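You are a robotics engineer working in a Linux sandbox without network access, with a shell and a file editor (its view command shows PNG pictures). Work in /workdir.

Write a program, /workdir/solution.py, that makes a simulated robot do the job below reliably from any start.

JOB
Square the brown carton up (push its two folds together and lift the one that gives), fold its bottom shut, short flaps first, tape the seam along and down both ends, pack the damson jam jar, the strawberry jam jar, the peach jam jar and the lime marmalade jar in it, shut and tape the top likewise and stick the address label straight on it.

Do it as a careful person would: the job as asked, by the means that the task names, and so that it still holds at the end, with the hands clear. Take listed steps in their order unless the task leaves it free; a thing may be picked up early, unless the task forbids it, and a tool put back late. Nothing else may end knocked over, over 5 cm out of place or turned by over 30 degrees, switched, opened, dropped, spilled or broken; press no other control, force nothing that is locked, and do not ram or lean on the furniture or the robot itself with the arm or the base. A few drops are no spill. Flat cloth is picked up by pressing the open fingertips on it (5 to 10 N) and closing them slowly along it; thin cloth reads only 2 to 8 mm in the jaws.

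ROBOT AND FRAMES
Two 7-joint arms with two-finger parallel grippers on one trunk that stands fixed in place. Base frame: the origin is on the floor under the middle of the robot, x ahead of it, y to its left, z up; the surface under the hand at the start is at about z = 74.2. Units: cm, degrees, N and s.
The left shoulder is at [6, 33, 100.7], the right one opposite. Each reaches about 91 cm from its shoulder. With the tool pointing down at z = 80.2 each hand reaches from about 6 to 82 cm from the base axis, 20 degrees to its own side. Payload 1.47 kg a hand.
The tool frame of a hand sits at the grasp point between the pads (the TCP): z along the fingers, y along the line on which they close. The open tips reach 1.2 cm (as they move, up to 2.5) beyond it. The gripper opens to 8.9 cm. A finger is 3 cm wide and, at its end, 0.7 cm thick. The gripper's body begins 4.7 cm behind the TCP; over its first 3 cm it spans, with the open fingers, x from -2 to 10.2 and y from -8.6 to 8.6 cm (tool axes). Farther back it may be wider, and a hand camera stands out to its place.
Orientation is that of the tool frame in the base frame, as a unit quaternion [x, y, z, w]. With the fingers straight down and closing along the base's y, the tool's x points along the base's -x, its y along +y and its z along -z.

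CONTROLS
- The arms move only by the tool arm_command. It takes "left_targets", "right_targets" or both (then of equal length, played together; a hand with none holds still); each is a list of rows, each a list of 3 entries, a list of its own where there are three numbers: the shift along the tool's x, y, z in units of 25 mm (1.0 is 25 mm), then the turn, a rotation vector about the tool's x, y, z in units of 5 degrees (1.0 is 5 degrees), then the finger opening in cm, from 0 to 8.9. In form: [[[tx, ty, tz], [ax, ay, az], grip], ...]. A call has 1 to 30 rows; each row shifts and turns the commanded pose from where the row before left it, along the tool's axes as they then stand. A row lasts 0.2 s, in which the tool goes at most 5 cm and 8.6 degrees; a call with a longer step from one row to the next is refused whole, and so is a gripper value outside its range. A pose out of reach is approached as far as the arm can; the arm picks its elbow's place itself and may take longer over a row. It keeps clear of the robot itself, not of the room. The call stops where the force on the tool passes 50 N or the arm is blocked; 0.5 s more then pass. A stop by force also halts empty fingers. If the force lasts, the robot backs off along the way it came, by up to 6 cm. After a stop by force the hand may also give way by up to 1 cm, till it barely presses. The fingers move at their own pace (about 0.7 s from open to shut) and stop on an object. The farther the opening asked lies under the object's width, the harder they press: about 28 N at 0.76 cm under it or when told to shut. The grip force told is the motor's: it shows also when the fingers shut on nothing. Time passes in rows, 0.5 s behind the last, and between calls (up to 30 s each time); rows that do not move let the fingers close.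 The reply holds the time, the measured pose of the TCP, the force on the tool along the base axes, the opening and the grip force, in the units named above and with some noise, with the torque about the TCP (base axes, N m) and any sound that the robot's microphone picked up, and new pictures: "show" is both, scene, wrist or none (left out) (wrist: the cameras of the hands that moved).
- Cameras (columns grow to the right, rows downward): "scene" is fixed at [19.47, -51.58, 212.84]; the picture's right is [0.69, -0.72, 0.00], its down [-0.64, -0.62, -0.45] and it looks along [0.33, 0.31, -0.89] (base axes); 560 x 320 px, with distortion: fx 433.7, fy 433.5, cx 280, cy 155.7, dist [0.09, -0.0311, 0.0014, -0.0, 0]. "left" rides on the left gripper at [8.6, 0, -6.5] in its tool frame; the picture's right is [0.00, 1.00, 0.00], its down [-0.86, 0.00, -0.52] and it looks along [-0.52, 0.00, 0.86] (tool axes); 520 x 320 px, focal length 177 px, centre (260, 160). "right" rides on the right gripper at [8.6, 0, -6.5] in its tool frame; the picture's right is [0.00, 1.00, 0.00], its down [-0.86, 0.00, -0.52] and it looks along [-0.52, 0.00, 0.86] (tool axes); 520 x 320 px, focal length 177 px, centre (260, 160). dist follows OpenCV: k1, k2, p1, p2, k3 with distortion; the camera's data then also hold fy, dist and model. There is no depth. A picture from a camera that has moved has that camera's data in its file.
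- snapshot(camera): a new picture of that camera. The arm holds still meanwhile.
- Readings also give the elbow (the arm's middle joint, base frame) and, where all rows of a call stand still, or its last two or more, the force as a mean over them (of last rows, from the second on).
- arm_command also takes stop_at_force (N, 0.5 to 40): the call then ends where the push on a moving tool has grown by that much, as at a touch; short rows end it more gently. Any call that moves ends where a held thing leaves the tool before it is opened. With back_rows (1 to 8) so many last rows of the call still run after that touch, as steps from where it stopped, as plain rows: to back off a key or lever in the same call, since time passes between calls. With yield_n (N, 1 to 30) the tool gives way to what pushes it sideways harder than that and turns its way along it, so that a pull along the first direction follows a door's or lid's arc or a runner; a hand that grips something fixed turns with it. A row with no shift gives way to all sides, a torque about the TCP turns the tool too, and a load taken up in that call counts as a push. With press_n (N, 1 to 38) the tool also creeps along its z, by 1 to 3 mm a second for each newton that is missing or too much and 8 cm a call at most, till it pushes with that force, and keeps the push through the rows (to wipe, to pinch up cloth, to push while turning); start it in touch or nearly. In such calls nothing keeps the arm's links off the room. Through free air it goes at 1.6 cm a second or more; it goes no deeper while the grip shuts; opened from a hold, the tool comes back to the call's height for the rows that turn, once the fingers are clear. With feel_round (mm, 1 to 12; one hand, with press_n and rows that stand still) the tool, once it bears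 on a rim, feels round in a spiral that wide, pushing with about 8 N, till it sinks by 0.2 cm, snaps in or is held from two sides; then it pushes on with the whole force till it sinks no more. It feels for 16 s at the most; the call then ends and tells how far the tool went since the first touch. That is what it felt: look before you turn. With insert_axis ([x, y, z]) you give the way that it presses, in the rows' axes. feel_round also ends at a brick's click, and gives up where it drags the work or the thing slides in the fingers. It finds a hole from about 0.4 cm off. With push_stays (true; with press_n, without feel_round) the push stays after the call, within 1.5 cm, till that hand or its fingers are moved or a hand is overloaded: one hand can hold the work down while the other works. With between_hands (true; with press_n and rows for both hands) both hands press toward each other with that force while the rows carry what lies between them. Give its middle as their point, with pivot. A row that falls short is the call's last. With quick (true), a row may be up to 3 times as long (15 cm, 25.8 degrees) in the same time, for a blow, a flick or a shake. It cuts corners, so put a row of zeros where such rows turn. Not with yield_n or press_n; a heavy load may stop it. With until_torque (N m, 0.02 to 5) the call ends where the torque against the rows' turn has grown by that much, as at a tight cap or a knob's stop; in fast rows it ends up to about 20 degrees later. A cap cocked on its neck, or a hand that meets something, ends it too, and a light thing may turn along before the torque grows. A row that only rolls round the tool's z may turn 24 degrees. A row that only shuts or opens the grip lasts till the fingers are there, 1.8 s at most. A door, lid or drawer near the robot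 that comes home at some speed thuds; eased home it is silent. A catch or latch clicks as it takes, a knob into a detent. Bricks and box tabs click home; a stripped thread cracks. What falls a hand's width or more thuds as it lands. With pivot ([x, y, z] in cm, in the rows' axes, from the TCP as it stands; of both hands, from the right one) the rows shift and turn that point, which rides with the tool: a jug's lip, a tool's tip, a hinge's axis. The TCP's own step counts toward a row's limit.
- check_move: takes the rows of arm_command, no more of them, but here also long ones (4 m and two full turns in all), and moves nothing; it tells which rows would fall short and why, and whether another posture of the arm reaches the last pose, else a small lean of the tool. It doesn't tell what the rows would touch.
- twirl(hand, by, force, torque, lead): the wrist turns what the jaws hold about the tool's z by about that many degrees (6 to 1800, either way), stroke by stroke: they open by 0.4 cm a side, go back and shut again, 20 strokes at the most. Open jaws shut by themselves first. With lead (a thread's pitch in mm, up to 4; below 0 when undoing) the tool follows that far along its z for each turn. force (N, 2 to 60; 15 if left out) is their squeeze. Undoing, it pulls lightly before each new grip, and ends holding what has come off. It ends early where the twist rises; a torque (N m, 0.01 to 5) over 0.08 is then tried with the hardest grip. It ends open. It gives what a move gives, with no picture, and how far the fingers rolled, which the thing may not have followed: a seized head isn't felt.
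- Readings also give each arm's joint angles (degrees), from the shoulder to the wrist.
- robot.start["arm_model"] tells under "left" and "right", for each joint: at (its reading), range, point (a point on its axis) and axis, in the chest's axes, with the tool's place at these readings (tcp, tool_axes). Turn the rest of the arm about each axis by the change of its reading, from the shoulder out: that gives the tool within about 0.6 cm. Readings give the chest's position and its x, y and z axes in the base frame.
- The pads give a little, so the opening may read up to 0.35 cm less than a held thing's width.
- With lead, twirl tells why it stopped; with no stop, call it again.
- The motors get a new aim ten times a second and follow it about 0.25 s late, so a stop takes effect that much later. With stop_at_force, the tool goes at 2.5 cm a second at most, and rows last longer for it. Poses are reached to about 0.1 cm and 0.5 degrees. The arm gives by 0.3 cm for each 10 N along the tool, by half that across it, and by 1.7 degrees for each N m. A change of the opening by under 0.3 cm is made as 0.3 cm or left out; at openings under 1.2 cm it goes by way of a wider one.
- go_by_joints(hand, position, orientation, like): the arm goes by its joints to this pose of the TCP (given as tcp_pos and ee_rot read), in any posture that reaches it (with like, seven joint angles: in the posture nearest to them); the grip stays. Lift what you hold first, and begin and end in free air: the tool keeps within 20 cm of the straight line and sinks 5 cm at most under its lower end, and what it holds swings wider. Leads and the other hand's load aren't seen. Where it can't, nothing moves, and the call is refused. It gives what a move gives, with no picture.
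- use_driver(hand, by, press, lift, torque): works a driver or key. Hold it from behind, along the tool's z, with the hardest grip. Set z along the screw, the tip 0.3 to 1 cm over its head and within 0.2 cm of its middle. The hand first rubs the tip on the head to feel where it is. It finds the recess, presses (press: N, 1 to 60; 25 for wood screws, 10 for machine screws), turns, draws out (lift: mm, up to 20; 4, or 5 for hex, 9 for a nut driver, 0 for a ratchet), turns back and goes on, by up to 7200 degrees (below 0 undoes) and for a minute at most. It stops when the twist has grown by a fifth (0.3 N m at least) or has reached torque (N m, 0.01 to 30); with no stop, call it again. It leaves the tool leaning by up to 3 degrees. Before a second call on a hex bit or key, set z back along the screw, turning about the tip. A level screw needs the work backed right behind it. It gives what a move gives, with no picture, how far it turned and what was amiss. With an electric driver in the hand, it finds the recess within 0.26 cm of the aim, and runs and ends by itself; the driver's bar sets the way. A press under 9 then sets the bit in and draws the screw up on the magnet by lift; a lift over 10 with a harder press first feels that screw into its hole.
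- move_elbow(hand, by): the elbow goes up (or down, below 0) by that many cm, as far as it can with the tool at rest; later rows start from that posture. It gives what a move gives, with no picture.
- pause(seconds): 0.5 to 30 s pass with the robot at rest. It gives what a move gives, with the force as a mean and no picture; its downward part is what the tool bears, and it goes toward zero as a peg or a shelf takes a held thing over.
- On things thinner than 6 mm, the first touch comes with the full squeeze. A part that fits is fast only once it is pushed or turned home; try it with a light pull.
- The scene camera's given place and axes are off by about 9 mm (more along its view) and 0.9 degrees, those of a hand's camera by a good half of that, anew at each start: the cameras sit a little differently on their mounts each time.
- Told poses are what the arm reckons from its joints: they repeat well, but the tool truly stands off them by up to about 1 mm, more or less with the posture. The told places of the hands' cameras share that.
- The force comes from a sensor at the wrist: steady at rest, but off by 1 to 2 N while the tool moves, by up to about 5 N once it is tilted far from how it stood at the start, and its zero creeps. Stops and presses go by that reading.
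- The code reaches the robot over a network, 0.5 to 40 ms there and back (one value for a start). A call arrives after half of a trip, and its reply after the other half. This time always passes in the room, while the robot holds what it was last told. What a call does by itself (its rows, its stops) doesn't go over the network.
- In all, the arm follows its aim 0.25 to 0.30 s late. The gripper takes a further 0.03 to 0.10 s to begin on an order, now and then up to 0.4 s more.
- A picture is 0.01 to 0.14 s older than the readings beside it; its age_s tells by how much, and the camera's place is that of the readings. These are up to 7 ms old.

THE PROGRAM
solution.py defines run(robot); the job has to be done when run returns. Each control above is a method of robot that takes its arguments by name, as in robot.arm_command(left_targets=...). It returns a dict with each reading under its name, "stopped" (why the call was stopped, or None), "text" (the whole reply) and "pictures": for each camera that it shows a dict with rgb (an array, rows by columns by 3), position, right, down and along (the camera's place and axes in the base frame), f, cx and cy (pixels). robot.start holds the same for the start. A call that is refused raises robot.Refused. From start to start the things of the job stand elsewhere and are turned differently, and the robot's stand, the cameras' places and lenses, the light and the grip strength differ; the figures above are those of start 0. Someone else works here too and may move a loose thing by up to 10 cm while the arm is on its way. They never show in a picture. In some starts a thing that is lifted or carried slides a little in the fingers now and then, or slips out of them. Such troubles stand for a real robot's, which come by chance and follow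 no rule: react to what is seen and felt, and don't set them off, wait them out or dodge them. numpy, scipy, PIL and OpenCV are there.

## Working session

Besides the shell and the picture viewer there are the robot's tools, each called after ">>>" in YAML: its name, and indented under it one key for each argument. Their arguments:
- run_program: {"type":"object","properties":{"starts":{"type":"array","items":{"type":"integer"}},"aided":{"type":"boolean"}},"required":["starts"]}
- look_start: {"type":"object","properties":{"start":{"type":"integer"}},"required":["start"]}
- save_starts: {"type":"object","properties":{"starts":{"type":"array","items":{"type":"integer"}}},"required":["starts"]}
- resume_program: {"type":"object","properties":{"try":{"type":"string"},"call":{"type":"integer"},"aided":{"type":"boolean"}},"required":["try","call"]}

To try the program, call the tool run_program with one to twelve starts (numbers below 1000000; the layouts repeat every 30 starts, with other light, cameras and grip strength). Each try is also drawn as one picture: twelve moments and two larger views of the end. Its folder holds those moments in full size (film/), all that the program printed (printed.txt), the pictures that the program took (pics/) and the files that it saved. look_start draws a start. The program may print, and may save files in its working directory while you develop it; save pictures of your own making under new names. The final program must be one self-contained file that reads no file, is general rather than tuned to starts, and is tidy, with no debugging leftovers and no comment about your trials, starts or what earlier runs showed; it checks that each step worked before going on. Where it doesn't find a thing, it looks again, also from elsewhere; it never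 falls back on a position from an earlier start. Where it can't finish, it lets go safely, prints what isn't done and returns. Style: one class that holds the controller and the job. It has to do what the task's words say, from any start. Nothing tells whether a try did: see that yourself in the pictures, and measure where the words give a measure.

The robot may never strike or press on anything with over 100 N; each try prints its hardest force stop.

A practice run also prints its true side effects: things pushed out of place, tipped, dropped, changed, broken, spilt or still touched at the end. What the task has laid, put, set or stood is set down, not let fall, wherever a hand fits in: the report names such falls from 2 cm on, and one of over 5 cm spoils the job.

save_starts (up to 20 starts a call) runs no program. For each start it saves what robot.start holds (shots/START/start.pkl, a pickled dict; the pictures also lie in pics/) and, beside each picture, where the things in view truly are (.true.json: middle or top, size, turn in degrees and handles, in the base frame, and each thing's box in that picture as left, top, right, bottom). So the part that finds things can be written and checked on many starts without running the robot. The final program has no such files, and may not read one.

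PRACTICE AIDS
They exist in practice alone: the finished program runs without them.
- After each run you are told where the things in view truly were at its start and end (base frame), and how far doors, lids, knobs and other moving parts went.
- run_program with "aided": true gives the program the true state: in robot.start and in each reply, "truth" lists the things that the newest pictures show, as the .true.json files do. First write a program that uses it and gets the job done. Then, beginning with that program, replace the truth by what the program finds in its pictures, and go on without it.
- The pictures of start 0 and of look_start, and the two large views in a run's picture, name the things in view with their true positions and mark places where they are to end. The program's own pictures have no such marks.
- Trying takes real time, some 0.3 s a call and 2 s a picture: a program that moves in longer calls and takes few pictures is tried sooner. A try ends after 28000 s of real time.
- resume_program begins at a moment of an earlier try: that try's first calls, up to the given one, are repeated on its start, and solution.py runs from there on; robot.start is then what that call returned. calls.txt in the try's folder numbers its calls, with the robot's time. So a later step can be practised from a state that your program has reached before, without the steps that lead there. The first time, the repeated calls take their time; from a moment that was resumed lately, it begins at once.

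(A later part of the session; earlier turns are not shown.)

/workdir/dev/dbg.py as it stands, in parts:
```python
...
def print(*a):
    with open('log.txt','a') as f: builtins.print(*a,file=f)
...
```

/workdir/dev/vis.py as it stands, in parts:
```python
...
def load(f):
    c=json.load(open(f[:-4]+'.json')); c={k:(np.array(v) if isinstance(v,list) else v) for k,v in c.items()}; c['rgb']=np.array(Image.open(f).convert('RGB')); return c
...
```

```bash
cd /workdir; cat dev/core.py dev/dbg.py dev/b.sh dev/l.sh; echo ------; cat dev/e13.py; echo -----; cat dev/e10.py; echo ----; cat dev/e11.py; echo ----; cat dev/e8.py
```

```text
import numpy as np, cv2
from scipy.spatial.transform import Rotation as Rot
X,Y,Z=np.eye(3)
HANDS=('left','right')
def unit(v):
    v=np.asarray(v,float); return v/np.linalg.norm(v)
def rot(axis,deg): return cv2.Rodrigues(unit(axis)*np.radians(deg))[0]
def sin(d): return np.sin(np.radians(d))
def cos(d): return np.cos(np.radians(d))
def frame_zy(z,y):
    z=unit(z); y=unit(np.asarray(y,float)-z*(y@z)); return np.column_stack([np.cross(y,z),y,z])
def frame_zx(z,x):
    z=unit(z); x=unit(np.asarray(x,float)-z*(x@z)); return np.column_stack([x,np.cross(z,x),z])
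NEUTRAL=frame_zx(-Z,X)
CAM_P=np.array([8.6,0,-6.5]); CAM_R=np.array([[0,1,0],[-0.856,0,-0.517],[-0.517,0,0.856]]).T
def swing(z):
    c=np.cross(-Z,z); s=np.linalg.norm(c)
    return np.zeros(3) if s<1e-9 else c/s*np.arctan2(s,-z[2])
def split(R):
    sw=swing(R[:,2]); M=NEUTRAL.T@cv2.Rodrigues(sw)[0].T@R
    return sw,np.degrees(np.arctan2(M[1,0],M[0,0]))
def join(sw,tw): return cv2.Rodrigues(sw)[0]@NEUTRAL@rot(Z,tw)
def angle(R,Q): return np.degrees(np.linalg.norm(cv2.Rodrigues(R.T@Q)[0]))
def reach(g): return 1.2+1.3*np.sqrt(max(0,1-(g/8.9)**2.2))
def tip_pose(tip,R,g=0.0): return np.array(tip,float)-reach(g)*R[:,2],R,g

class Motion:
    def __init__(s,robot):
        s.robot=robot; s.last=dict(robot.start)
        s.grip={h:0.0 if s.last[h+'_finger_force']>10 else min(8.9,s.last[h+'_gripper_width']) for h in HANDS}
    def pose(s,h): return np.array(s.last[h+'_tcp_pos'],float),Rot.from_quat(s.last[h+'_ee_rot']).as_matrix()
    def tip(s,h):
        p,R=s.pose(h); return p+reach(s.last[h+'_gripper_width'])*R[:,2]
    def force(s,h): return np.array(s.last[h+'_contact_force'],float)
    def call(s,name,**kw):
        r=getattr(s.robot,name)(**kw); s.last={**s.last,**r}; return r
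    def twist_of(s,h,R):
        sw,tw=split(R)
        if h=='right' and tw>140: tw-=360
        if h=='left' and tw<-140: tw+=360
        return sw,tw
    def steps(s,h,a,b,n):
        (s0,t0),(s1,t1)=s.twist_of(h,a[1]),s.twist_of(h,b[1])
        return [(a[0]+(b[0]-a[0])*f,join(s0+(s1-s0)*f,t0+(t1-t0)*f),b[2]) for f in np.arange(1,n+1)/n]
    def count(s,h,a,b,v,w):
        (s0,t0),(s1,t1)=s.twist_of(h,a[1]),s.twist_of(h,b[1])
        turn=np.degrees(np.linalg.norm(s1-s0))+abs(t1-t0)
        if turn<40: turn=angle(a[1],b[1])*1.05
        return max(1,int(np.ceil(max(np.linalg.norm(b[0]-a[0])/v,turn/w))))
    def move(s,left=None,right=None,v=4.0,w=8.0,hold=0,n=None,**kw):
        """left/right: one (p,R,g) or a list of them; None entries keep the value."""
        ways={h:(x if isinstance(x,list) else [x]) for h,x in(('left',left),('right',right)) if x is not None}
        m=max(len(x) for x in ways.values()); at={h:(*s.pose(h),s.grip[h]) for h in ways}; paths={h:[at[h]] for h in ways}
        for i in range(m):
            to={}
            for h,x in ways.items():
                t=x[min(i,len(x)-1)]; t=tuple(t)+(None,)*(3-len(t))
                to[h]=tuple(a if b is None else (np.array(b,float) if k<2 else b) for k,(a,b) in enumerate(zip(at[h],t)))
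            k=max(n or 1,*(s.count(h,at[h],to[h],v,w) for h in ways))
            for h in ways: paths[h]+=s.steps(h,at[h],to[h],k)
            at=to
        rows={h:[[(R.T@(q-p)/2.5).tolist(),(np.degrees(cv2.Rodrigues(R.T@Q)[0].ravel())/5).tolist(),float(g)] for (p,R,_),(q,Q,g) in zip(x,x[1:]+x[-1:]*hold)] for h,x in paths.items()}
        for i in range(0,len(next(iter(rows.values()))),30):
            r=s.call('arm_command',**{h+'_targets':x[i:i+30] for h,x in rows.items()},**kw)
            for h,x in rows.items(): s.grip[h]=x[i:i+30][-1][2]
            s.note(r,rows)
            if r['stopped'] or 'out of reach' in r['text']: break
        return r
    def note(s,r,paths): pass
    def shift(s,h,d,g=None,**kw): return s.move(**{h:(s.pose(h)[0]+np.array(d,float),None,g)},**kw)
    def snap(s,c): return s.call('snapshot',camera=c)['pictures'][c]
    def eye_pose(s,eye,at,down):
        al=unit(np.array(at,float)-eye); d=unit(np.asarray(down,float)-al*(down@al))
        u,_,vt=np.linalg.svd(np.column_stack([np.cross(d,al),d,al])@CAM_R.T); R=u@vt
        return np.array(eye,float)-R@CAM_P,R
import builtins, pickle
np.set_printoptions(precision=2,suppress=True,linewidth=200)
def print(*a):
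    with open('log.txt','a') as f: builtins.print(*a,file=f)
def r1(v): return [round(float(x),1) for x in v]
class Dbg(Motion):
    ncall=0
    def call(s,name,**kw):
        s.ncall+=1; return super().call(name,**kw)
    def note(s,r,paths):
        if (r['stopped'] and 'as was asked' not in r['stopped']) or 'out of reach' in r['text']:
            print('  !!',s.ncall,(r['stopped'] or '')[:150],[l[:200] for l in r['text'].split('\n') if 'out of reach' in l],[s.last[h+'_joint angles'] for h in paths])
    def tr(s,name):
        T=s.last.get('truth',[])
        if isinstance(T,dict): T=T['things']
        for t in T:
            if t['name']==name or t['name']=='brown carton '+name: return t
        return {}
    def st(s,tag,*names,J=False,T=False):
        L=s.last
        out=[f'{s.ncall} {tag}']
        for h in HANDS:
            out+=[h[0].upper(),r1(s.tip(h)),'F',L[h+'_contact_force'],'w%.1f'%L[h+'_gripper_width']]
            if T: out+=['T',L[h+'_torque']]
            if J: out+=[[int(x) for x in L[h+'_joint angles']]]
        for n in names:
            t=s.tr(n); out+=[n.replace(' wall','').replace(' flap',''),t.get('now'),t.get('centre')]
        print(*[str(o).replace(', ',',') for o in out])
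    def flaps(s,which='bottom'):
        print('   flaps',{k:s.tr(f'{k} {which} flap').get('now') for k in('left','right','front','back')},'wall',s.tr('left wall').get('now'),s.tr('right wall').get('now'),'inside',s.tr('inside').get('top'),s.tr('inside').get('yaw'))
    def box(s,tag=''):
        s.snap('scene'); T=[t for t in s.last['truth'] if 'carton' in t['name'] and 'leaflet' not in t['name']]
        nm=lambda t:''.join(w[:2] if w in('back','bottom') else w[0] for w in t['name'].split()[2:] if w!='flap')
        print('   box',tag,' '.join(f"{nm(t)}={t['now']}" for t in T if 'now' in t),'|',*[f"{nm(t) or 'front'}{t['centre']}".replace(' ','') for t in T if t['name'].endswith(('wall','carton'))],'in',s.tr('inside').get('top'),s.tr('inside').get('yaw'))
#!/bin/bash
cd /workdir; cat dev/core.py dev/dbg.py "$@" > solution.py; python3 -m py_compile solution.py
#!/bin/bash
cd /workdir; for R in $(ls -d runs/* | tail -${1:-1}); do echo $R; cut -c1-${2:-260} $R/log.txt; cat $R/printed.txt | tail -5; done
------
SIDE={'left':1,'right':-1}
def clamp_pose(h,c,ax,al,half):
    f=np.cross(ax,Z); r=cos(al)*Z+sin(al)*f; R=frame_zx(-SIDE[h]*ax*cos(40)-r*sin(40),cos(al)*f-sin(al)*Z)
    return tip_pose(c+SIDE[h]*ax*half-0.7*R[:,1]*np.sign(R[:,1]@r),R,0)
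def turn(b,c0,ax0,half,c1,ax1,zs):
    P=lambda c,ax,al,d:{h:clamp_pose(h,c,ax,al,half+d) for h in HANDS}
    b.move(**P(c0+12*Z,ax0,-70,3)); b.move(**P(c0,ax0,-70,2.5),v=3); b.st('pre',J=True)
    b.move(**P(c0,ax0,-70,0.3),v=0.6)
    b.move(left=(None,),right=(None,),n=8,press_n=10,between_hands=True); b.st('clamp')
    pts=[b.tip(h)-clamp_pose(h,c0,ax0,-70,half)[0]-2.5*b.pose(h)[1][:,2]+c0+SIDE[h]*ax0*half for h in HANDS]; half=(pts[0]-pts[1])@ax0/2; c0=(pts[0]+pts[1])/2; print('half',half,c0)
    way=[]
    for f in np.linspace(0,1,13):
        c=c0+(c1-c0)*f; c[2]=zs; way.append(P(c,unit(ax0+(ax1-ax0)*f),-70+90*f,0))
    b.move(**{h:[w[h] for w in way] for h in HANDS},v=2,press_n=10,between_hands=True); b.st('turned',J=True)
    b.move(**{h:(b.pose(h)[0]+(c1[2]+0.8-zs)*Z,) for h in HANDS},v=2,press_n=10,between_hands=True)
    b.move(**{h:(b.pose(h)[0]-0.85*Z,) for h in HANDS},v=0.3); b.st('down')
    b.move(**{h:(b.pose(h)[0]+SIDE[h]*3.5*ax1,) for h in HANDS},v=0.6)
    b.move(**{h:(b.pose(h)[0]+14*Z-4*X,) for h in HANDS}); b.box()
def centre(b):
    b.snap('scene'); return (np.array(b.tr('left wall')['centre'])+b.tr('right wall')['centre'])/2
def swivel(b,c0,yaw0,c1,yaw1):
    def P(f,dz,g):
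        G=rot(Z,yaw0+(yaw1-yaw0)*f); c=c0+(c1-c0)*f
        return tip_pose(c-7.19*G[:,1]+(7.6+dz)*Z,G@NEUTRAL,g)
    b.move(left=([42,18,105],NEUTRAL),right=[(b.pose('right')[0]+6*Z,),P(0,9,4)]); b.move(right=P(0,0,4),v=3); b.move(right=(None,None,0),n=4); b.st('pinch',J=True)
    p,R=b.pose('right'); d=(p-P(0,0,4)[0])[2]; way=[]
    for f in np.linspace(0,1,9):
        q,Q,_=P(f,0,4); way.append((q+d*Z,Q,0))
    b.move(right=way,v=1.5,w=5); b.st('swivelled',J=True); b.move(right=(None,None,4),n=3); b.shift('right',9*Z); b.box()
def on_flap(c,out,half,hz,along,R,r,phi,finger=None):
    d=cos(phi)*Z-sin(phi)*out; n=cos(phi)*out+sin(phi)*Z
    thick=0.35 if finger is not None else 0.7
    p=c+out*half+hz*Z+along+r*d+n*(0.38+1.5*abs(n@R[:,0])+thick*abs(n@R[:,1]))
    return tip_pose(p,R,0) if finger is None else tip_pose(p-out*(finger/2+0.35),R,finger)
def up(P,dz): return (P[0]+dz*Z,)+tuple(P[1:])
def shut(b,c,beta):
    u=rot(Z,-beta)@X; v=np.cross(Z,u); RL=frame_zx(sin(50)*u-cos(50)*Z,Z); RR=frame_zx(-Z,-v)
    near=lambda phi:on_flap(c,-u,10,4.2,1.4*v,RL,np.interp(phi,[0,80],[5,3.4]),phi)
    far=lambda phi:on_flap(c,u,10,4.2,-2.3*v,RR,5.2,phi,8.9)
    b.move(left=[up(near(-20),12),near(-20)],right=[up(far(-20),10),far(-20)]); b.st('ready',J=True)
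    for phis in((0,15,30,45),(60,75,84)):
        b.move(left=[near(p) for p in phis],right=[far(min(p,60)) for p in phis],v=1.2); b.st('short'); b.box()
    b.move(right=[far(p) for p in(70,80,91)],v=1); b.st('both'); b.box()
    lf=lambda phi,s=-6,r=5:on_flap(c,v,7,4.58,s*u,RL,r,phi)
    p0=b.pose('left')[0]
    b.move(left=[(p0-7*u+5*Z,),(p0-7*u+5*Z+9*v,),lf(-20)],v=3); b.st('round',J=True)
    for phis in((0,15,30,45),(60,75,86)):
        b.move(left=[lf(p) for p in phis],v=1.2); b.st('left long'); b.box()
    rf=lambda phi:on_flap(c,-v,7,4.58,5*u,RR,4.6,phi)
    b.shift('right',11*Z,v=2); b.box()
    b.move(right=[up(rf(-20),7),rf(-20)],v=3)
    for phis in((0,15,30,45),(60,75,89)):
        b.move(right=[rf(p) for p in phis],v=1.2); b.st('right long'); b.box()
    hold=lambda dz,t,g:tip_pose(c-6.5*u+t*v+(4.96+dz)*Z+1.5*RL[:,0],RL,g)
    b.move(left=[hold(0.6,2,0),hold(0.6,0,4.5)],n=3); b.move(left=hold(-0.1,0,4.5),v=0.4); b.st('hold',J=True)
    b.shift('right',12*Z); b.box(); b.snap('right'); b.snap('left')
def run(robot):
    b=Dbg(robot)
    turn(b,np.array([56.9,-12.5,83]),Y,10.4,np.array([57.4,-15,85.78]),Y,90)
    c=centre(b); swivel(b,c,-90,np.array([56,-17,c[2]]),-23)
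    c=centre(b); shut(b,c,23)
-----
def run(robot):
    b=Dbg(robot)
    def W(tag):
        b.st(tag); print('      wall',b.tr('left wall').get('now'),b.tr('right wall').get('now'),b.tr('inside').get('top'),b.tr('inside').get('yaw'))
    b.snap('scene')
    ins=b.tr('inside'); yaw=ins['yaw']+90; Ry=rot(Z,yaw); a=Ry@Y; hh=Ry@X
    c=np.array(ins['top'])+4*hh-7*a; c[2]=74.2
    def tool(t): return rot(hh,t)@Ry@NEUTRAL
    RL=tool(-10); RR=tool(-3); A=c+17.2*a; B=c-17.2*a
    b.move(left=[tip_pose(A+1.6*a+Z*12,RL),tip_pose(A+1.6*a+Z*1.2,RL)],right=[tip_pose(B-1.6*a+Z*6,RR),tip_pose(B-1.6*a+Z*1.2,RR)])
    for h in HANDS: b.shift(h,-3*Z,stop_at_force=3); b.shift(h,0.1*Z)
    b.move(left=(None,),right=(None,),n=8,press_n=12,between_hands=True); W('p12')
    b.move(left=(None,),right=(b.cmd['right'][0]+1*Z,),n=4,press_n=12,between_hands=True); W('l1')
    b.move(left=(None,),right=(None,),n=5,press_n=22,between_hands=True); W('p22')
    b.move(left=(None,),right=(b.cmd['right'][0]+3*Z,),n=8,press_n=22,between_hands=True); W('l4')
    b.move(left=(None,),right=(None,),n=8,press_n=7,between_hands=True); W('p7')
    b.move(left=(None,),right=(None,),n=3); W('plain')
    tl=b.tip('left'); A=tl-0.9*a; A[2]=74.58; D=A-20*a
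    def P(t): return D+14*(-cos(t)*a+sin(t)*Z)
    t0=np.degrees(np.arcsin((b.tip('right')[2]+0.75-74.58)/14)); print('t0',t0)
    def rp(t):
        R=tool(np.interp(t,[20,60,85,135],[-3,10,5,-30])); n=R[:,1]*np.sign(R[:,1]@a)
        return tip_pose(P(t)-n*0.95+R[:,2]*np.interp(t,[20,50],[0.75,1.4]),R)
    def lp(t): return tip_pose(tl,tool(-np.interp(t,[35,85],[10,40])))
    for t1 in (45,70,86):
        ts=np.linspace(t0,t1,5)[1:]; b.move(left=[lp(t) for t in ts],right=[rp(t) for t in ts]); W('arc %d'%t1); t0=t1
    b.move(left=(b.cmd['left'][0]+3*a+14*Z,tool(-30))); b.shift('left',10*a+8*Z); W('away')
    for t1 in (98,110,122,134):
        b.move(right=[rp(x) for x in (t1-8,t1-4,t1)]); W('arc %d'%t1)
    b.snap('scene')
    def off(t,d):
        p,R,g=rp(t); return p+d*(-cos(t)*a+sin(t)*Z),R,g
    for t1 in (122,110,98,86,74):
        b.move(right=[off(x,0.6) for x in (t1+8,t1+4,t1)]); W('back %d'%t1)
    b.shift('right',-3*a+5*Z); W('done'); b.call('pause',seconds=10); b.snap('scene'); W('later'); b.flaps()
----
def run(robot):
    b=Dbg(robot); a=Y; hh=X
    def W(tag): print(tag,b.last['clock'],r1(b.tip('right')),b.last['right_contact_force'],'wall',b.tr('back wall').get('now'),b.tr('inside').get('top'))
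    def tool(t): return rot(hh,t)@NEUTRAL
    D=np.array([57.2,-23.9,74.58])
    def P(t): return D+14*(-cos(t)*a+sin(t)*Z)
    def rp(t,d=0):
        R=tool(np.interp(t,[20,60,85,135],[-3,10,5,-30])); n=R[:,1]*np.sign(R[:,1]@a)
        return tip_pose(P(t)-n*0.95+R[:,2]*1.4+d*(-cos(t)*a+sin(t)*Z),R)
    b.snap('scene')
    b.move(right=rp(130.5,0.1)); W('held'); b.call('pause',seconds=8); W('held')
    b.move(right=[rp(x,d) for x,d in((126,0.6),(122,1),(118,1.4),(114,1.8),(110,2.4),(106,3.2))]); W('back')
    b.shift('right',-3*a+10*Z);W('free'); b.snap('scene'); b.flaps(); b.call('pause',seconds=20); b.snap('scene'); b.flaps()
    b.move(left=(np.array([45,0,110.]),NEUTRAL),right=(np.array([47,-14,104.]),rot(Y,-20)@NEUTRAL)); b.snap('right'); b.snap('left')
----
def run(robot):
    b=Dbg(robot); N=('left wall','back wall')
    def W(tag):
        b.st(tag); print('      wall',b.tr('left wall').get('now'),b.tr('inside').get('top'),b.tr('inside').get('yaw'))
    ins=b.tr('inside'); yaw=ins['yaw']+90; Ry=rot(Z,yaw); a=Ry@Y; hh=Ry@X
    c=np.array(ins['top'])+4*hh-7*a; c[2]=75.5
    b.move(left=([45,15,105],NEUTRAL,0),right=(c+[0,0,25],Ry@NEUTRAL,7))
    b.move(right=tip_pose(c+Z*2,Ry@NEUTRAL,7)); b.move(right=tip_pose(c-Z,Ry@NEUTRAL,7),stop_at_force=4)
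    goal=np.array([56,-21,75.5])
    p=b.cmd['right'][0].copy(); p[:2]=goal[:2]
    b.move(right=(p,NEUTRAL),v=1,w=3,press_n=6)
    b.shift('right',[0,0,9])
    ins=b.tr('inside'); yaw=ins['yaw']+90; Ry=rot(Z,yaw); a=Ry@Y; hh=Ry@X
    c=np.array(ins['top'])+4*hh-7*a; c[2]=74.2
    g=3.6
    def tool(t): return rot(hh,t)@Ry@NEUTRAL
    RL=tool(-25); RR=tool(28)
    A=c+17.2*a; B=c-17.2*a; off=RR[:,1]*np.sign(RR[:,1]@a)*g/2
    b.move(left=[tip_pose(A+1.5*a+Z*15,RL),tip_pose(A+1.5*a+Z*2,RL)],right=[tip_pose(B-1.2*a+off+Z*12,RR,g),tip_pose(B-1.2*a+off+Z*2,RR,g)])
    for h in HANDS:
        b.shift(h,-3*Z,stop_at_force=3); W('floor'); b.shift(h,0.15*Z)
    for F in (15,25,31,37):
        b.move(left=(None,),right=(None,),n=6,press_n=F,between_hands=True); W('press %d'%F)
    for k in range(4):
        b.move(left=(None,),right=(b.cmd['right'][0]+1.2*Z,),n=4,press_n=F,between_hands=True); W('lift')
    b.snap('scene'); b.snap('right')
    b.move(left=(None,),right=(None,),n=3); W('plain')
```

View /workdir/start0/pics/000_scene.png

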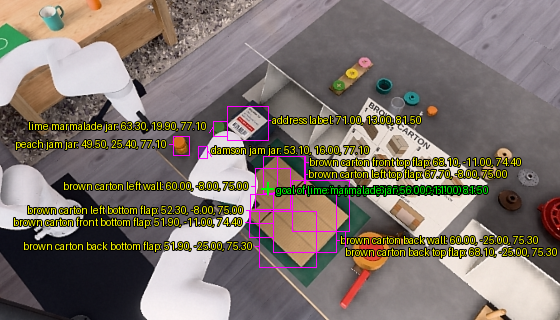

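```bash
cd /workdir; cat runs/025_start0/log.txt | cut -c1-330; cat runs/025_start0/calls.txt | tail -50 | cut -c1-150; ls runs/025_start0 runs/025_start0/film runs/025_start0/pics
```

```text
2 pre L [57.4,0.8,82.8] F [0.4,-0.4,0.4] w0.0 [-15,32,37,130,142,48,-166] R [57.4,-25.8,82.8] F [1.2,-0.5,0.5] w0.0 [106,-42,-121,135,90,40,-149]
4 clamp L [57.6,-2.0,82.9] F [-0.1,9.9,5.9] w0.0 R [57.6,-23.1,82.9] F [0.2,-10.4,2.3] w0.0
half 10.109937565421978 [ 57.06 -12.53  83.09]
5 turned L [57.3,-4.5,89.3] F [-0.6,8.9,0.2] w0.0 [-6,37,32,93,41,56,4] R [57.3,-25.5,89.5] F [0.1,-9.7,0.3] w0.0 [132,-39,-134,95,21,77,-4]
7 down L [57.4,-4.5,85.1] F [-0.4,10.3,1.9] w0.0 R [57.4,-25.5,85.4] F [1.1,-10.4,4.5] w0.0
   box  lbo=0.0 rbo=-0.0 lw=87.5 rw=87.5 fbo=0.1 babo=0.0 baw=92.5 lt=0.0 rt=-0.0 | front[48.5,-14.9,85.8] lw[55.4,-4.7,85.8] rw[56.0,-25.1,85.8] baw[62.9,-15.0,85.8] in [55.7, -14.6, 89.8] -88.0
14 pinch L [42.1,17.9,102.5] F [0.0,0.2,0.1] w0.0 [-14,-20,31,120,11,77,12] R [48.5,-14.8,93.3] F [-0.1,-0.4,0.3] w0.4 [129,2,-107,119,3,61,110]
15 swivelled L [42.1,17.9,102.5] F [0.1,0.2,0.1] w0.0 [-14,-20,31,120,11,77,12] R [53.2,-23.6,93.3] F [-0.1,-0.2,0.4] w0.4 [130,-6,-117,114,-6,62,38]
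   box  fbo=0.0 lbo=0.0 rbo=-0.0 babo=0.0 lw=83.5 rw=83.5 baw=96.5 ft=0.6 lt=0.0 | front[53.3,-23.6,85.8] lw[47.5,-13.4,85.8] rw[66.2,-21.3,85.8] baw[60.3,-11.1,85.8] in [56.1, -17.0, 89.8] -23.0
20 ready L [45.1,-10.8,94.0] F [0.6,0.0,0.0] w0.0 [-44,-30,97,137,7,-2,34] R [62.9,-22.3,94.5] F [-0.1,-0.5,0.2] w8.8 [154,-28,-133,89,-21,71,136]
21 short L [50.4,-13.3,93.6] F [-5.9,3.3,6.8] w0.0 R [58.1,-20.5,94.3] F [5.3,-3.1,1.8] w8.9
   box  lbo=39.6 rbo=32.7 fbo=-5.9 lw=79.1 babo=-4.0 rw=79.1 baw=100.9 lt=0.0 ft=0.6 | front[52.1,-22.9,85.8] lw[47.5,-12.5,85.8] rw[65.5,-22.0,85.8] baw[60.9,-11.6,85.8] in [55.4, -16.6, 89.8] -27.0
23 short L [51.4,-13.5,92.7] F [-6.1,4.2,18.9] w0.0 R [56.8,-20.0,93.1] F [4.8,-4.6,3.4] w8.9
   box  lbo=62.6 fbo=-8.0 rbo=55.8 lw=83.3 babo=-5.6 rw=83.3 baw=96.7 lt=0.0 ft=-0.0 | front[52.6,-23.2,85.8] lw[47.8,-12.4,85.8] rw[65.7,-22.3,85.8] baw[60.9,-11.5,85.8] in [56.1, -16.9, 89.8] -29.0
25 both L [51.5,-13.3,92.2] F [-2.6,3.7,10.7] w0.0 R [56.4,-19.6,91.1] F [6.7,-6.8,14.5] w9.1
   box  lbo=74.8 fbo=-4.7 rbo=77.0 lw=86.2 babo=-6.1 baw=93.8 rw=86.2 ft=-0.8 lt=0.0 | front[52.7,-23.2,85.8] lw[47.7,-12.2,85.8] baw[60.5,-11.1,85.8] rw[65.5,-22.1,85.8] in [56.2, -16.9, 89.8] -29.0
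27 round L [55.1,-5.7,94.1] F [-3.7,3.9,2.6] w0.0 [-77,-21,115,131,-1,-8,26] R [55.9,-19.2,90.4] F [1.6,-2.2,6.5] w9.0 [149,-18,-129,110,-16,59,139]
28 left long L [53.4,-10.4,95.2] F [-0.3,7.0,4.4] w0.0 R [55.8,-19.4,90.3] F [-0.4,-4.7,6.0] w9.0
   box  rbo=86.2 babo=16.6 fbo=-1.3 lbo=79.5 baw=92.1 rw=87.9 lw=87.9 ft=4.2 bat=-1.4 | front[52.4,-25.3,85.8] baw[58.0,-12.0,85.8] rw[64.7,-22.3,85.8] lw[45.7,-15.0,85.8] in [54.9, -18.6, 89.8] -21.0
30 left long L [52.6,-12.9,93.4] F [1.6,10.3,19.8] w0.0 R [55.7,-19.5,90.2] F [-1.6,-7.8,5.1] w9.0
   box  babo=31.1 rbo=88.2 lbo=80.0 baw=92.8 fbo=-1.3 rw=87.2 lw=87.2 bat=-7.7 ft=13.7 | front[52.0,-27.1,85.7] baw[57.1,-13.7,85.8] rw[64.2,-23.5,85.7] lw[44.9,-17.2,85.7] in [54.2, -20.3, 89.7] -18.0
  !! 32 stopped in row 3 (right hand): the held thing left the tool; the commanded pose is now the measured one [] [[148.3, -13.9, -128.5, 106.6, -11.7, 65.7, 136.0]]
   box  babo=23.7 rbo=87.9 lbo=76.7 fbo=-1.3 baw=92.7 lw=87.3 rw=87.3 bat=-1.4 lt=0.0 | front[52.1,-28.1,85.8] baw[56.9,-14.5,85.8] lw[44.7,-18.3,85.8] rw[64.3,-24.2,85.8] in [54.2, -21.2, 89.8] -17.0
  !! 34 stopped in row 8 (right hand): the force on the tool passed its limit at 53 N (the readings are from after the stop); the commanded pose is now the me [] [[138.8, -12.0, -129.2, 102.2, -11.0, 69.3, 125.9]]
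35 right long L [52.7,-13.2,94.2] F [0.0,-0.1,4.5] w0.0 R [59.6,-23.8,94.4] F [0.1,-1.0,0.2] w0.0
   box  rbo=72.1 babo=7.4 fbo=-0.3 lbo=63.3 baw=90.7 rw=89.3 lw=89.3 bat=4.8 rt=-0.0 | front[54.1,-29.3,85.9] baw[56.3,-15.1,85.8] rw[65.2,-23.7,85.8] lw[45.1,-20.7,85.8] in [55.1, -22.2, 89.8] -8.0
37 right long L [52.7,-13.2,94.2] F [0.2,0.0,4.1] w0.0 R [60.5,-21.4,91.0] F [-0.9,0.3,1.7] w0.0
   box  rbo=80.8 babo=8.3 rw=88.6 lbo=61.6 fbo=-0.3 baw=91.4 lw=88.6 rt=-0.0 bat=5.8 | front[53.9,-29.2,85.8] rw[65.2,-23.5,85.8] baw[56.3,-15.0,85.8] lw[45.0,-20.6,85.8] in [54.9, -22.1, 89.8] -8.0
40 hold L [51.3,-15.4,90.4] F [0.7,0.4,-0.3] w4.4 [-73,-37,120,121,5,-3,35] R [60.4,-21.3,91.0] F [-0.7,-0.7,1.3] w0.0 [151,-25,-131,98,-20,65,138]
   box  babo=6.3 baw=91.9 lbo=49.1 lw=88.0 bat=-2.9 rbo=80.6 fbo=-0.3 lt=-0.3 rw=88.0 | front[56.0,-32.3,85.8] baw[54.5,-18.0,85.8] lw[45.1,-26.5,85.8] rw[65.3,-23.7,85.8] in [55.0, -25.2, 89.8] 8.0
27 40.9 s snapshot
28 41.6 s arm_command
29 50.1 s pause
30 51.9 s arm_command
31 53.1 s arm_command
32 53.1 s snapshot
33 57.0 s arm_command
34 58.5 s arm_command
35 59.9 s arm_command
36 62.1 s arm_command
37 65.8 s arm_command
38 66.8 s arm_command
39 67.9 s arm_command
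40 69.7 s arm_command
41 71.0 s arm_command
42 71.1 s snapshot
43 71.1 s snapshot
44 76.7 s arm_command
45 77.8 s arm_command
46 79.5 s arm_command
47 83.5 s arm_command
48 85.1 s arm_command
49 86.2 s arm_command
50 86.2 s snapshot
51 86.2 s snapshot
52 90.0 s arm_command
53 92.1 s arm_command
54 92.1 s snapshot
55 93.5 s arm_command
56 93.5 s snapshot
57 95.0 s arm_command
58 95.0 s snapshot
59 97.4 s arm_command
60 99.2 s arm_command
61 99.2 s snapshot
62 100.7 s arm_command
63 100.8 s snapshot
64 102.4 s arm_command
65 102.4 s snapshot
66 104.8 s arm_command
67 107.3 s arm_command
68 107.4 s snapshot
69 109.1 s arm_command
70 109.1 s snapshot
71 110.9 s arm_command
72 112.5 s arm_command
73 113.6 s arm_command
74 113.6 s snapshot
75 113.6 s snapshot
76 113.7 s snapshot
runs/025_start0:
calls.txt
film
film.png
log.txt
pics
printed.txt
solution.py

runs/025_start0/film:
00_53s.png
01_59s.png
02_71s.png
03_71s.png
04_84s.png
05_86s.png
06_92s.png
07_93s.png
08_99s.png
09_102s.png
10_109s.png
11_114s.png

runs/025_start0/pics:
044_scene.json
044_scene.png
057_scene.json
057_scene.png
058_scene.json
058_scene.png
067_scene.json
067_scene.png
068_scene.json
068_scene.png
072_scene.json
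072_scene.png
074_scene.json
074_scene.png
076_scene.json
076_scene.png
079_scene.json
079_scene.png
081_scene.json
081_scene.png
083_scene.json
083_scene.png
086_scene.json
086_scene.png
088_scene.json
088_scene.png
092_scene.json
092_scene.png
093_right.json
093_right.png
094_left.json
094_left.png
```

```bash
cd /workdir; python3 - <<'E'
import json,glob
f=sorted(glob.glob('shots/0/**/*scene*.true.json',recursive=True)); print(f)
T=json.load(open(f[0]))
T=T['things'] if isinstance(T,dict) else T
for t in T:
    t={k:v for k,v in t.items() if k!='box'}
    print(json.dumps(t)[:420])
E
```

```text
['shots/0/pics/000_scene.true.json']
{"name": "brown carton", "centre": [60.0, -11.0, 74.4], "size": [20.0, 9.1, 0.4], "yaw": -90.0, "tilt": 0, "foot_top_z": [74.2, 74.5]}
{"name": "damson jam jar", "centre": [53.1, 16.0, 77.1], "size": [5.0, 5.0, 6.2], "yaw": -117.0, "tilt": 0, "foot_top_z": [74.0, 80.2]}
{"name": "brown carton inside", "top": [56.0, -11.0, 81.5], "size": [18.8, 12.8], "yaw": -90.0}
{"name": "strawberry jam jar", "centre": [47.0, 5.7, 77.2], "size": [5.0, 5.0, 6.2], "yaw": 133.0, "tilt": 4, "foot_top_z": [73.9, 80.5]}
{"name": "peach jam jar", "centre": [49.5, 25.4, 77.1], "size": [5.0, 5.0, 6.2], "yaw": 138.0, "tilt": 0, "foot_top_z": [74.0, 80.2]}
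{"name": "lime marmalade jar", "centre": [63.3, 19.9, 77.1], "size": [5.0, 5.0, 6.2], "yaw": 174.0, "tilt": 0, "foot_top_z": [74.0, 80.2]}
{"name": "address label", "centre": [71.0, 13.0, 81.5], "size": [9.2, 11.4, 0.0], "yaw": -90.0, "tilt": 0, "foot_top_z": [81.4, 81.6]}
{"name": "brown carton left bottom flap", "centre": [52.3, -8.0, 75.0], "handles": [[49.5, -10.2, 75.1]], "moves": "turns", "axis": [0.0, -1.0, 0.03], "pivot": [55.8, -8.0, 75.0], "now": 0.0, "shut_open": [90.0, 0.0]}
{"name": "brown carton front bottom flap", "centre": [51.9, -11.0, 74.4], "handles": [[49.1, -7.8, 74.4]], "moves": "turns", "axis": [0.0, 1.0, 0.0], "pivot": [55.4, -11.0, 74.4], "now": 0.0, "shut_open": [90.0, 0.0]}
{"name": "brown carton back bottom flap", "centre": [51.9, -25.0, 75.3], "handles": [[49.1, -28.2, 75.3]], "moves": "turns", "axis": [0.0, -1.0, 0.0], "pivot": [55.4, -25.0, 75.3], "now": 0.0, "shut_open": [90.0, 0.0]}
{"name": "brown carton left wall", "centre": [60.0, -8.0, 75.0], "moves": "turns", "axis": [-1.0, 0.0, 0.0], "pivot": [60.0, -15.0, 75.1], "now": 2.0, "shut_open": [90.0, 0.0]}
{"name": "brown carton back wall", "centre": [60.0, -25.0, 75.3], "moves": "turns", "axis": [-1.0, 0.0, 0.0], "pivot": [60.0, -35.0, 75.1], "now": 178.0, "shut_open": [90.0, 0.0]}
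{"name": "brown carton left top flap", "centre": [67.7, -8.0, 75.0], "handles": [[70.5, -8.0, 75.0]], "moves": "turns", "axis": [0.0, 1.0, -0.03], "pivot": [64.2, -8.0, 75.0], "now": 0.0, "shut_open": [90.0, 0.0]}
{"name": "brown carton front top flap", "centre": [68.1, -11.0, 74.4], "handles": [[70.9, -11.0, 74.4]], "moves": "turns", "axis": [0.0, -1.0, 0.0], "pivot": [64.6, -11.0, 74.4], "now": 0.0, "shut_open": [90.0, 0.0]}
{"name": "brown carton back top flap", "centre": [68.1, -25.0, 75.3], "handles": [[70.9, -25.0, 75.3]], "moves": "turns", "axis": [0.0, 1.0, 0.0], "pivot": [64.6, -25.0, 75.3], "now": 0.0, "shut_open": [90.0, 0.0]}
```

```bash
cd /workdir; cat dev/mont.py dev/vis.py dev/kin.py dev/off.py; python3 dev/mont.py v/a.png 3 1 runs/025_start0/film/0[5-9]*.png runs/025_start0/film/10*.png; python3 -c "
from PIL import Image; print(Image.open('v/a.png').size)"
```

```text
import sys
from PIL import Image, ImageDraw
# usage: mont.py out cols scale files...
out,cols,sc=sys.argv[1],int(sys.argv[2]),float(sys.argv[3]); fs=sys.argv[4:]
ims=[Image.open(f).convert('RGB') for f in fs]
ims=[im.resize((int(im.width*sc),int(im.height*sc)),Image.LANCZOS) for im in ims]
w=max(i.width for i in ims); h=max(i.height for i in ims)
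W=Image.new('RGB',(w*min(cols,len(ims)),h*((len(ims)+cols-1)//cols)))
for k,(im,f) in enumerate(zip(ims,fs)):
    ImageDraw.Draw(im).text((3,3),f.split('/')[-1],fill=(255,255,0)); W.paste(im,((k%cols)*w,(k//cols)*h))
W.save(out)
import numpy as np, cv2, json
from PIL import Image
def load(f):
    c=json.load(open(f[:-4]+'.json')); c={k:(np.array(v) if isinstance(v,list) else v) for k,v in c.items()}; c['rgb']=np.array(Image.open(f).convert('RGB')); return c
def ray(c,u,v):
    d=c['right']*(u-c['cx'])/c['f']+c['down']*(v-c['cy'])/c['f']+c['along']; return d/np.linalg.norm(d)
def onz(c,u,v,z):
    d=ray(c,u,v); return c['position']+d*(z-c['position'][2])/d[2]
def proj(c,P):
    d=np.asarray(P,float)-c['position']; x=d@c['right']/(d@c['along']); y=d@c['down']/(d@c['along'])
    if 'dist' in c:
        k1,k2,p1,p2,k3=c['dist']; r=x*x+y*y; k=1+k1*r+k2*r*r+k3*r**3
        x,y=x*k+2*p1*x*y+p2*(r+2*x*x),y*k+p1*(r+2*y*y)+2*p2*x*y
    return np.stack([c['cx']+c['f']*x,c['cy']+c.get('fy',c['f'])*y],-1)
def tri(obs):
    A=np.zeros((3,3));b=np.zeros(3)
    for c,u,v in obs:
        d=ray(c,u,v);M=np.eye(3)-np.outer(d,d);A+=M;b+=M@c['position']
    return np.linalg.solve(A,b)
def ortho(c,o,ex,ey,xr,yr,s=20,grid=1):
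    xs=np.arange(xr[0],xr[1],1/s); ys=np.arange(yr[1],yr[0],-1/s)
    P=np.array(o)+xs[None,:,None]*np.array(ex)+ys[:,None,None]*np.array(ey)
    uv=(proj(c,P)-0.5).astype(np.float32); im=cv2.remap(c['rgb'],uv[...,0],uv[...,1],cv2.INTER_CUBIC)
    if grid:
        ov=im.copy()
        for x in np.arange(np.ceil(xr[0]/grid)*grid,xr[1],grid):
            u=int((x-xr[0])*s); cv2.line(ov,(u,0),(u,im.shape[0]),(0,255,255),1)
        for y in np.arange(np.ceil(yr[0]/grid)*grid,yr[1],grid):
            v=int((yr[1]-y)*s); cv2.line(ov,(0,v),(im.shape[1],v),(0,255,255),1)
        im=cv2.addWeighted(im,0.75,ov,0.25,0)
        for x in np.arange(np.ceil(xr[0]/grid)*grid,xr[1],grid*2): cv2.putText(im,'%g'%x,(int((x-xr[0])*s),12),0,0.4,(0,0,255),1)
        for y in np.arange(np.ceil(yr[0]/grid)*grid,yr[1],grid*2): cv2.putText(im,'%g'%y,(0,int((yr[1]-y)*s)),0,0.4,(0,0,255),1)
    return im
def save(f,*ims):
    h=max(i.shape[0] for i in ims); Image.fromarray(np.hstack([np.pad(i,((0,h-i.shape[0]),(0,4),(0,0))) for i in ims])).save(f)
class Arm:
    def __init__(s,model,chest_p,chest_R):
        s.q0=np.radians(model['at']); s.lo,s.hi=np.radians(model['range']).T
        s.pt=np.array(model['point'])@chest_R+chest_p
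        s.ax=np.array([unit(a) for a in model['axis']])@chest_R
        s.p=np.array(model['tcp'])@chest_R+chest_p; s.R=(np.array(model['tool_axes'])@chest_R).T
        u,_,vt=np.linalg.svd(s.R); s.R=u@vt
    def fk(s,q):
        R=np.eye(3); t=np.zeros(3); P=[];A=[]
        for i in range(7):
            P.append(R@s.pt[i]+t); A.append(R@s.ax[i])
            Q=cv2.Rodrigues(s.ax[i]*(q[i]-s.q0[i]))[0]
            t=t+R@(s.pt[i]-Q@s.pt[i]); R=R@Q
        return R@s.p+t,R@s.R,np.array(P),np.array(A)
    def ik(s,p,R,q,iters=60,center=0.0):
        q=np.array(q,float); mid=(s.lo+s.hi)/2; half=(s.hi-s.lo)/2
        for it in range(iters):
            pp,RR,P,A=s.fk(q)
            e=np.r_[(p-pp)/30,cv2.Rodrigues(R@RR.T)[0].ravel()]
            err=np.linalg.norm(e)
            if err<1e-3 and (center==0 or it>iters//2): break
            J=np.vstack([np.cross(A,pp-P).T/30,A.T])
            Ji=J.T@np.linalg.inv(J@J.T+1e-3*np.eye(6))
            dq=Ji@e
            if center: dq+=(np.eye(7)-Ji@J)@(-center*((q-mid)/half)**5)
            m=np.abs(dq).max(); q=np.clip(q+dq*min(1,0.4/max(m,1e-9)),s.lo,s.hi)
        return q,err
exec(open('/workdir/dev/lib0.py').read()); exec(open('/workdir/dev/kin.py').read())
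st=pickle.load(open('/workdir/shots/0/start.pkl','rb'))
A={h:Arm(st['arm_model'][h],np.array(st['chest position']),np.array(st['chest axes'])) for h in('left','right')}
np.set_printoptions(precision=1,suppress=True,linewidth=200)
def sols(h,p,R,n=40,seed=0):
    a=A[h]; rng=np.random.default_rng(seed); out=[]
    for k in range(n):
        q=a.lo+(a.hi-a.lo)*rng.uniform(0.15,0.85,7)
        q,e=a.ik(np.array(p,float),R,q,80,center=0.3)
        if e<3e-3:
            m=np.degrees(np.minimum(q-a.lo,a.hi-q).min())
            if not any(np.abs(q-o[1]).max()<0.5 for o in out): out.append((m,q))
    out.sort(key=lambda o:-o[0]); return out
def show(h,p,R,k=4):
    for m,q in sols(h,p,R)[:k]: print(h,p,'margin %.0f'%m,np.degrees(q),'elbow',A[h].fk(q)[2][3],'wrist',A[h].fk(q)[2][4])
(1920, 800)
```

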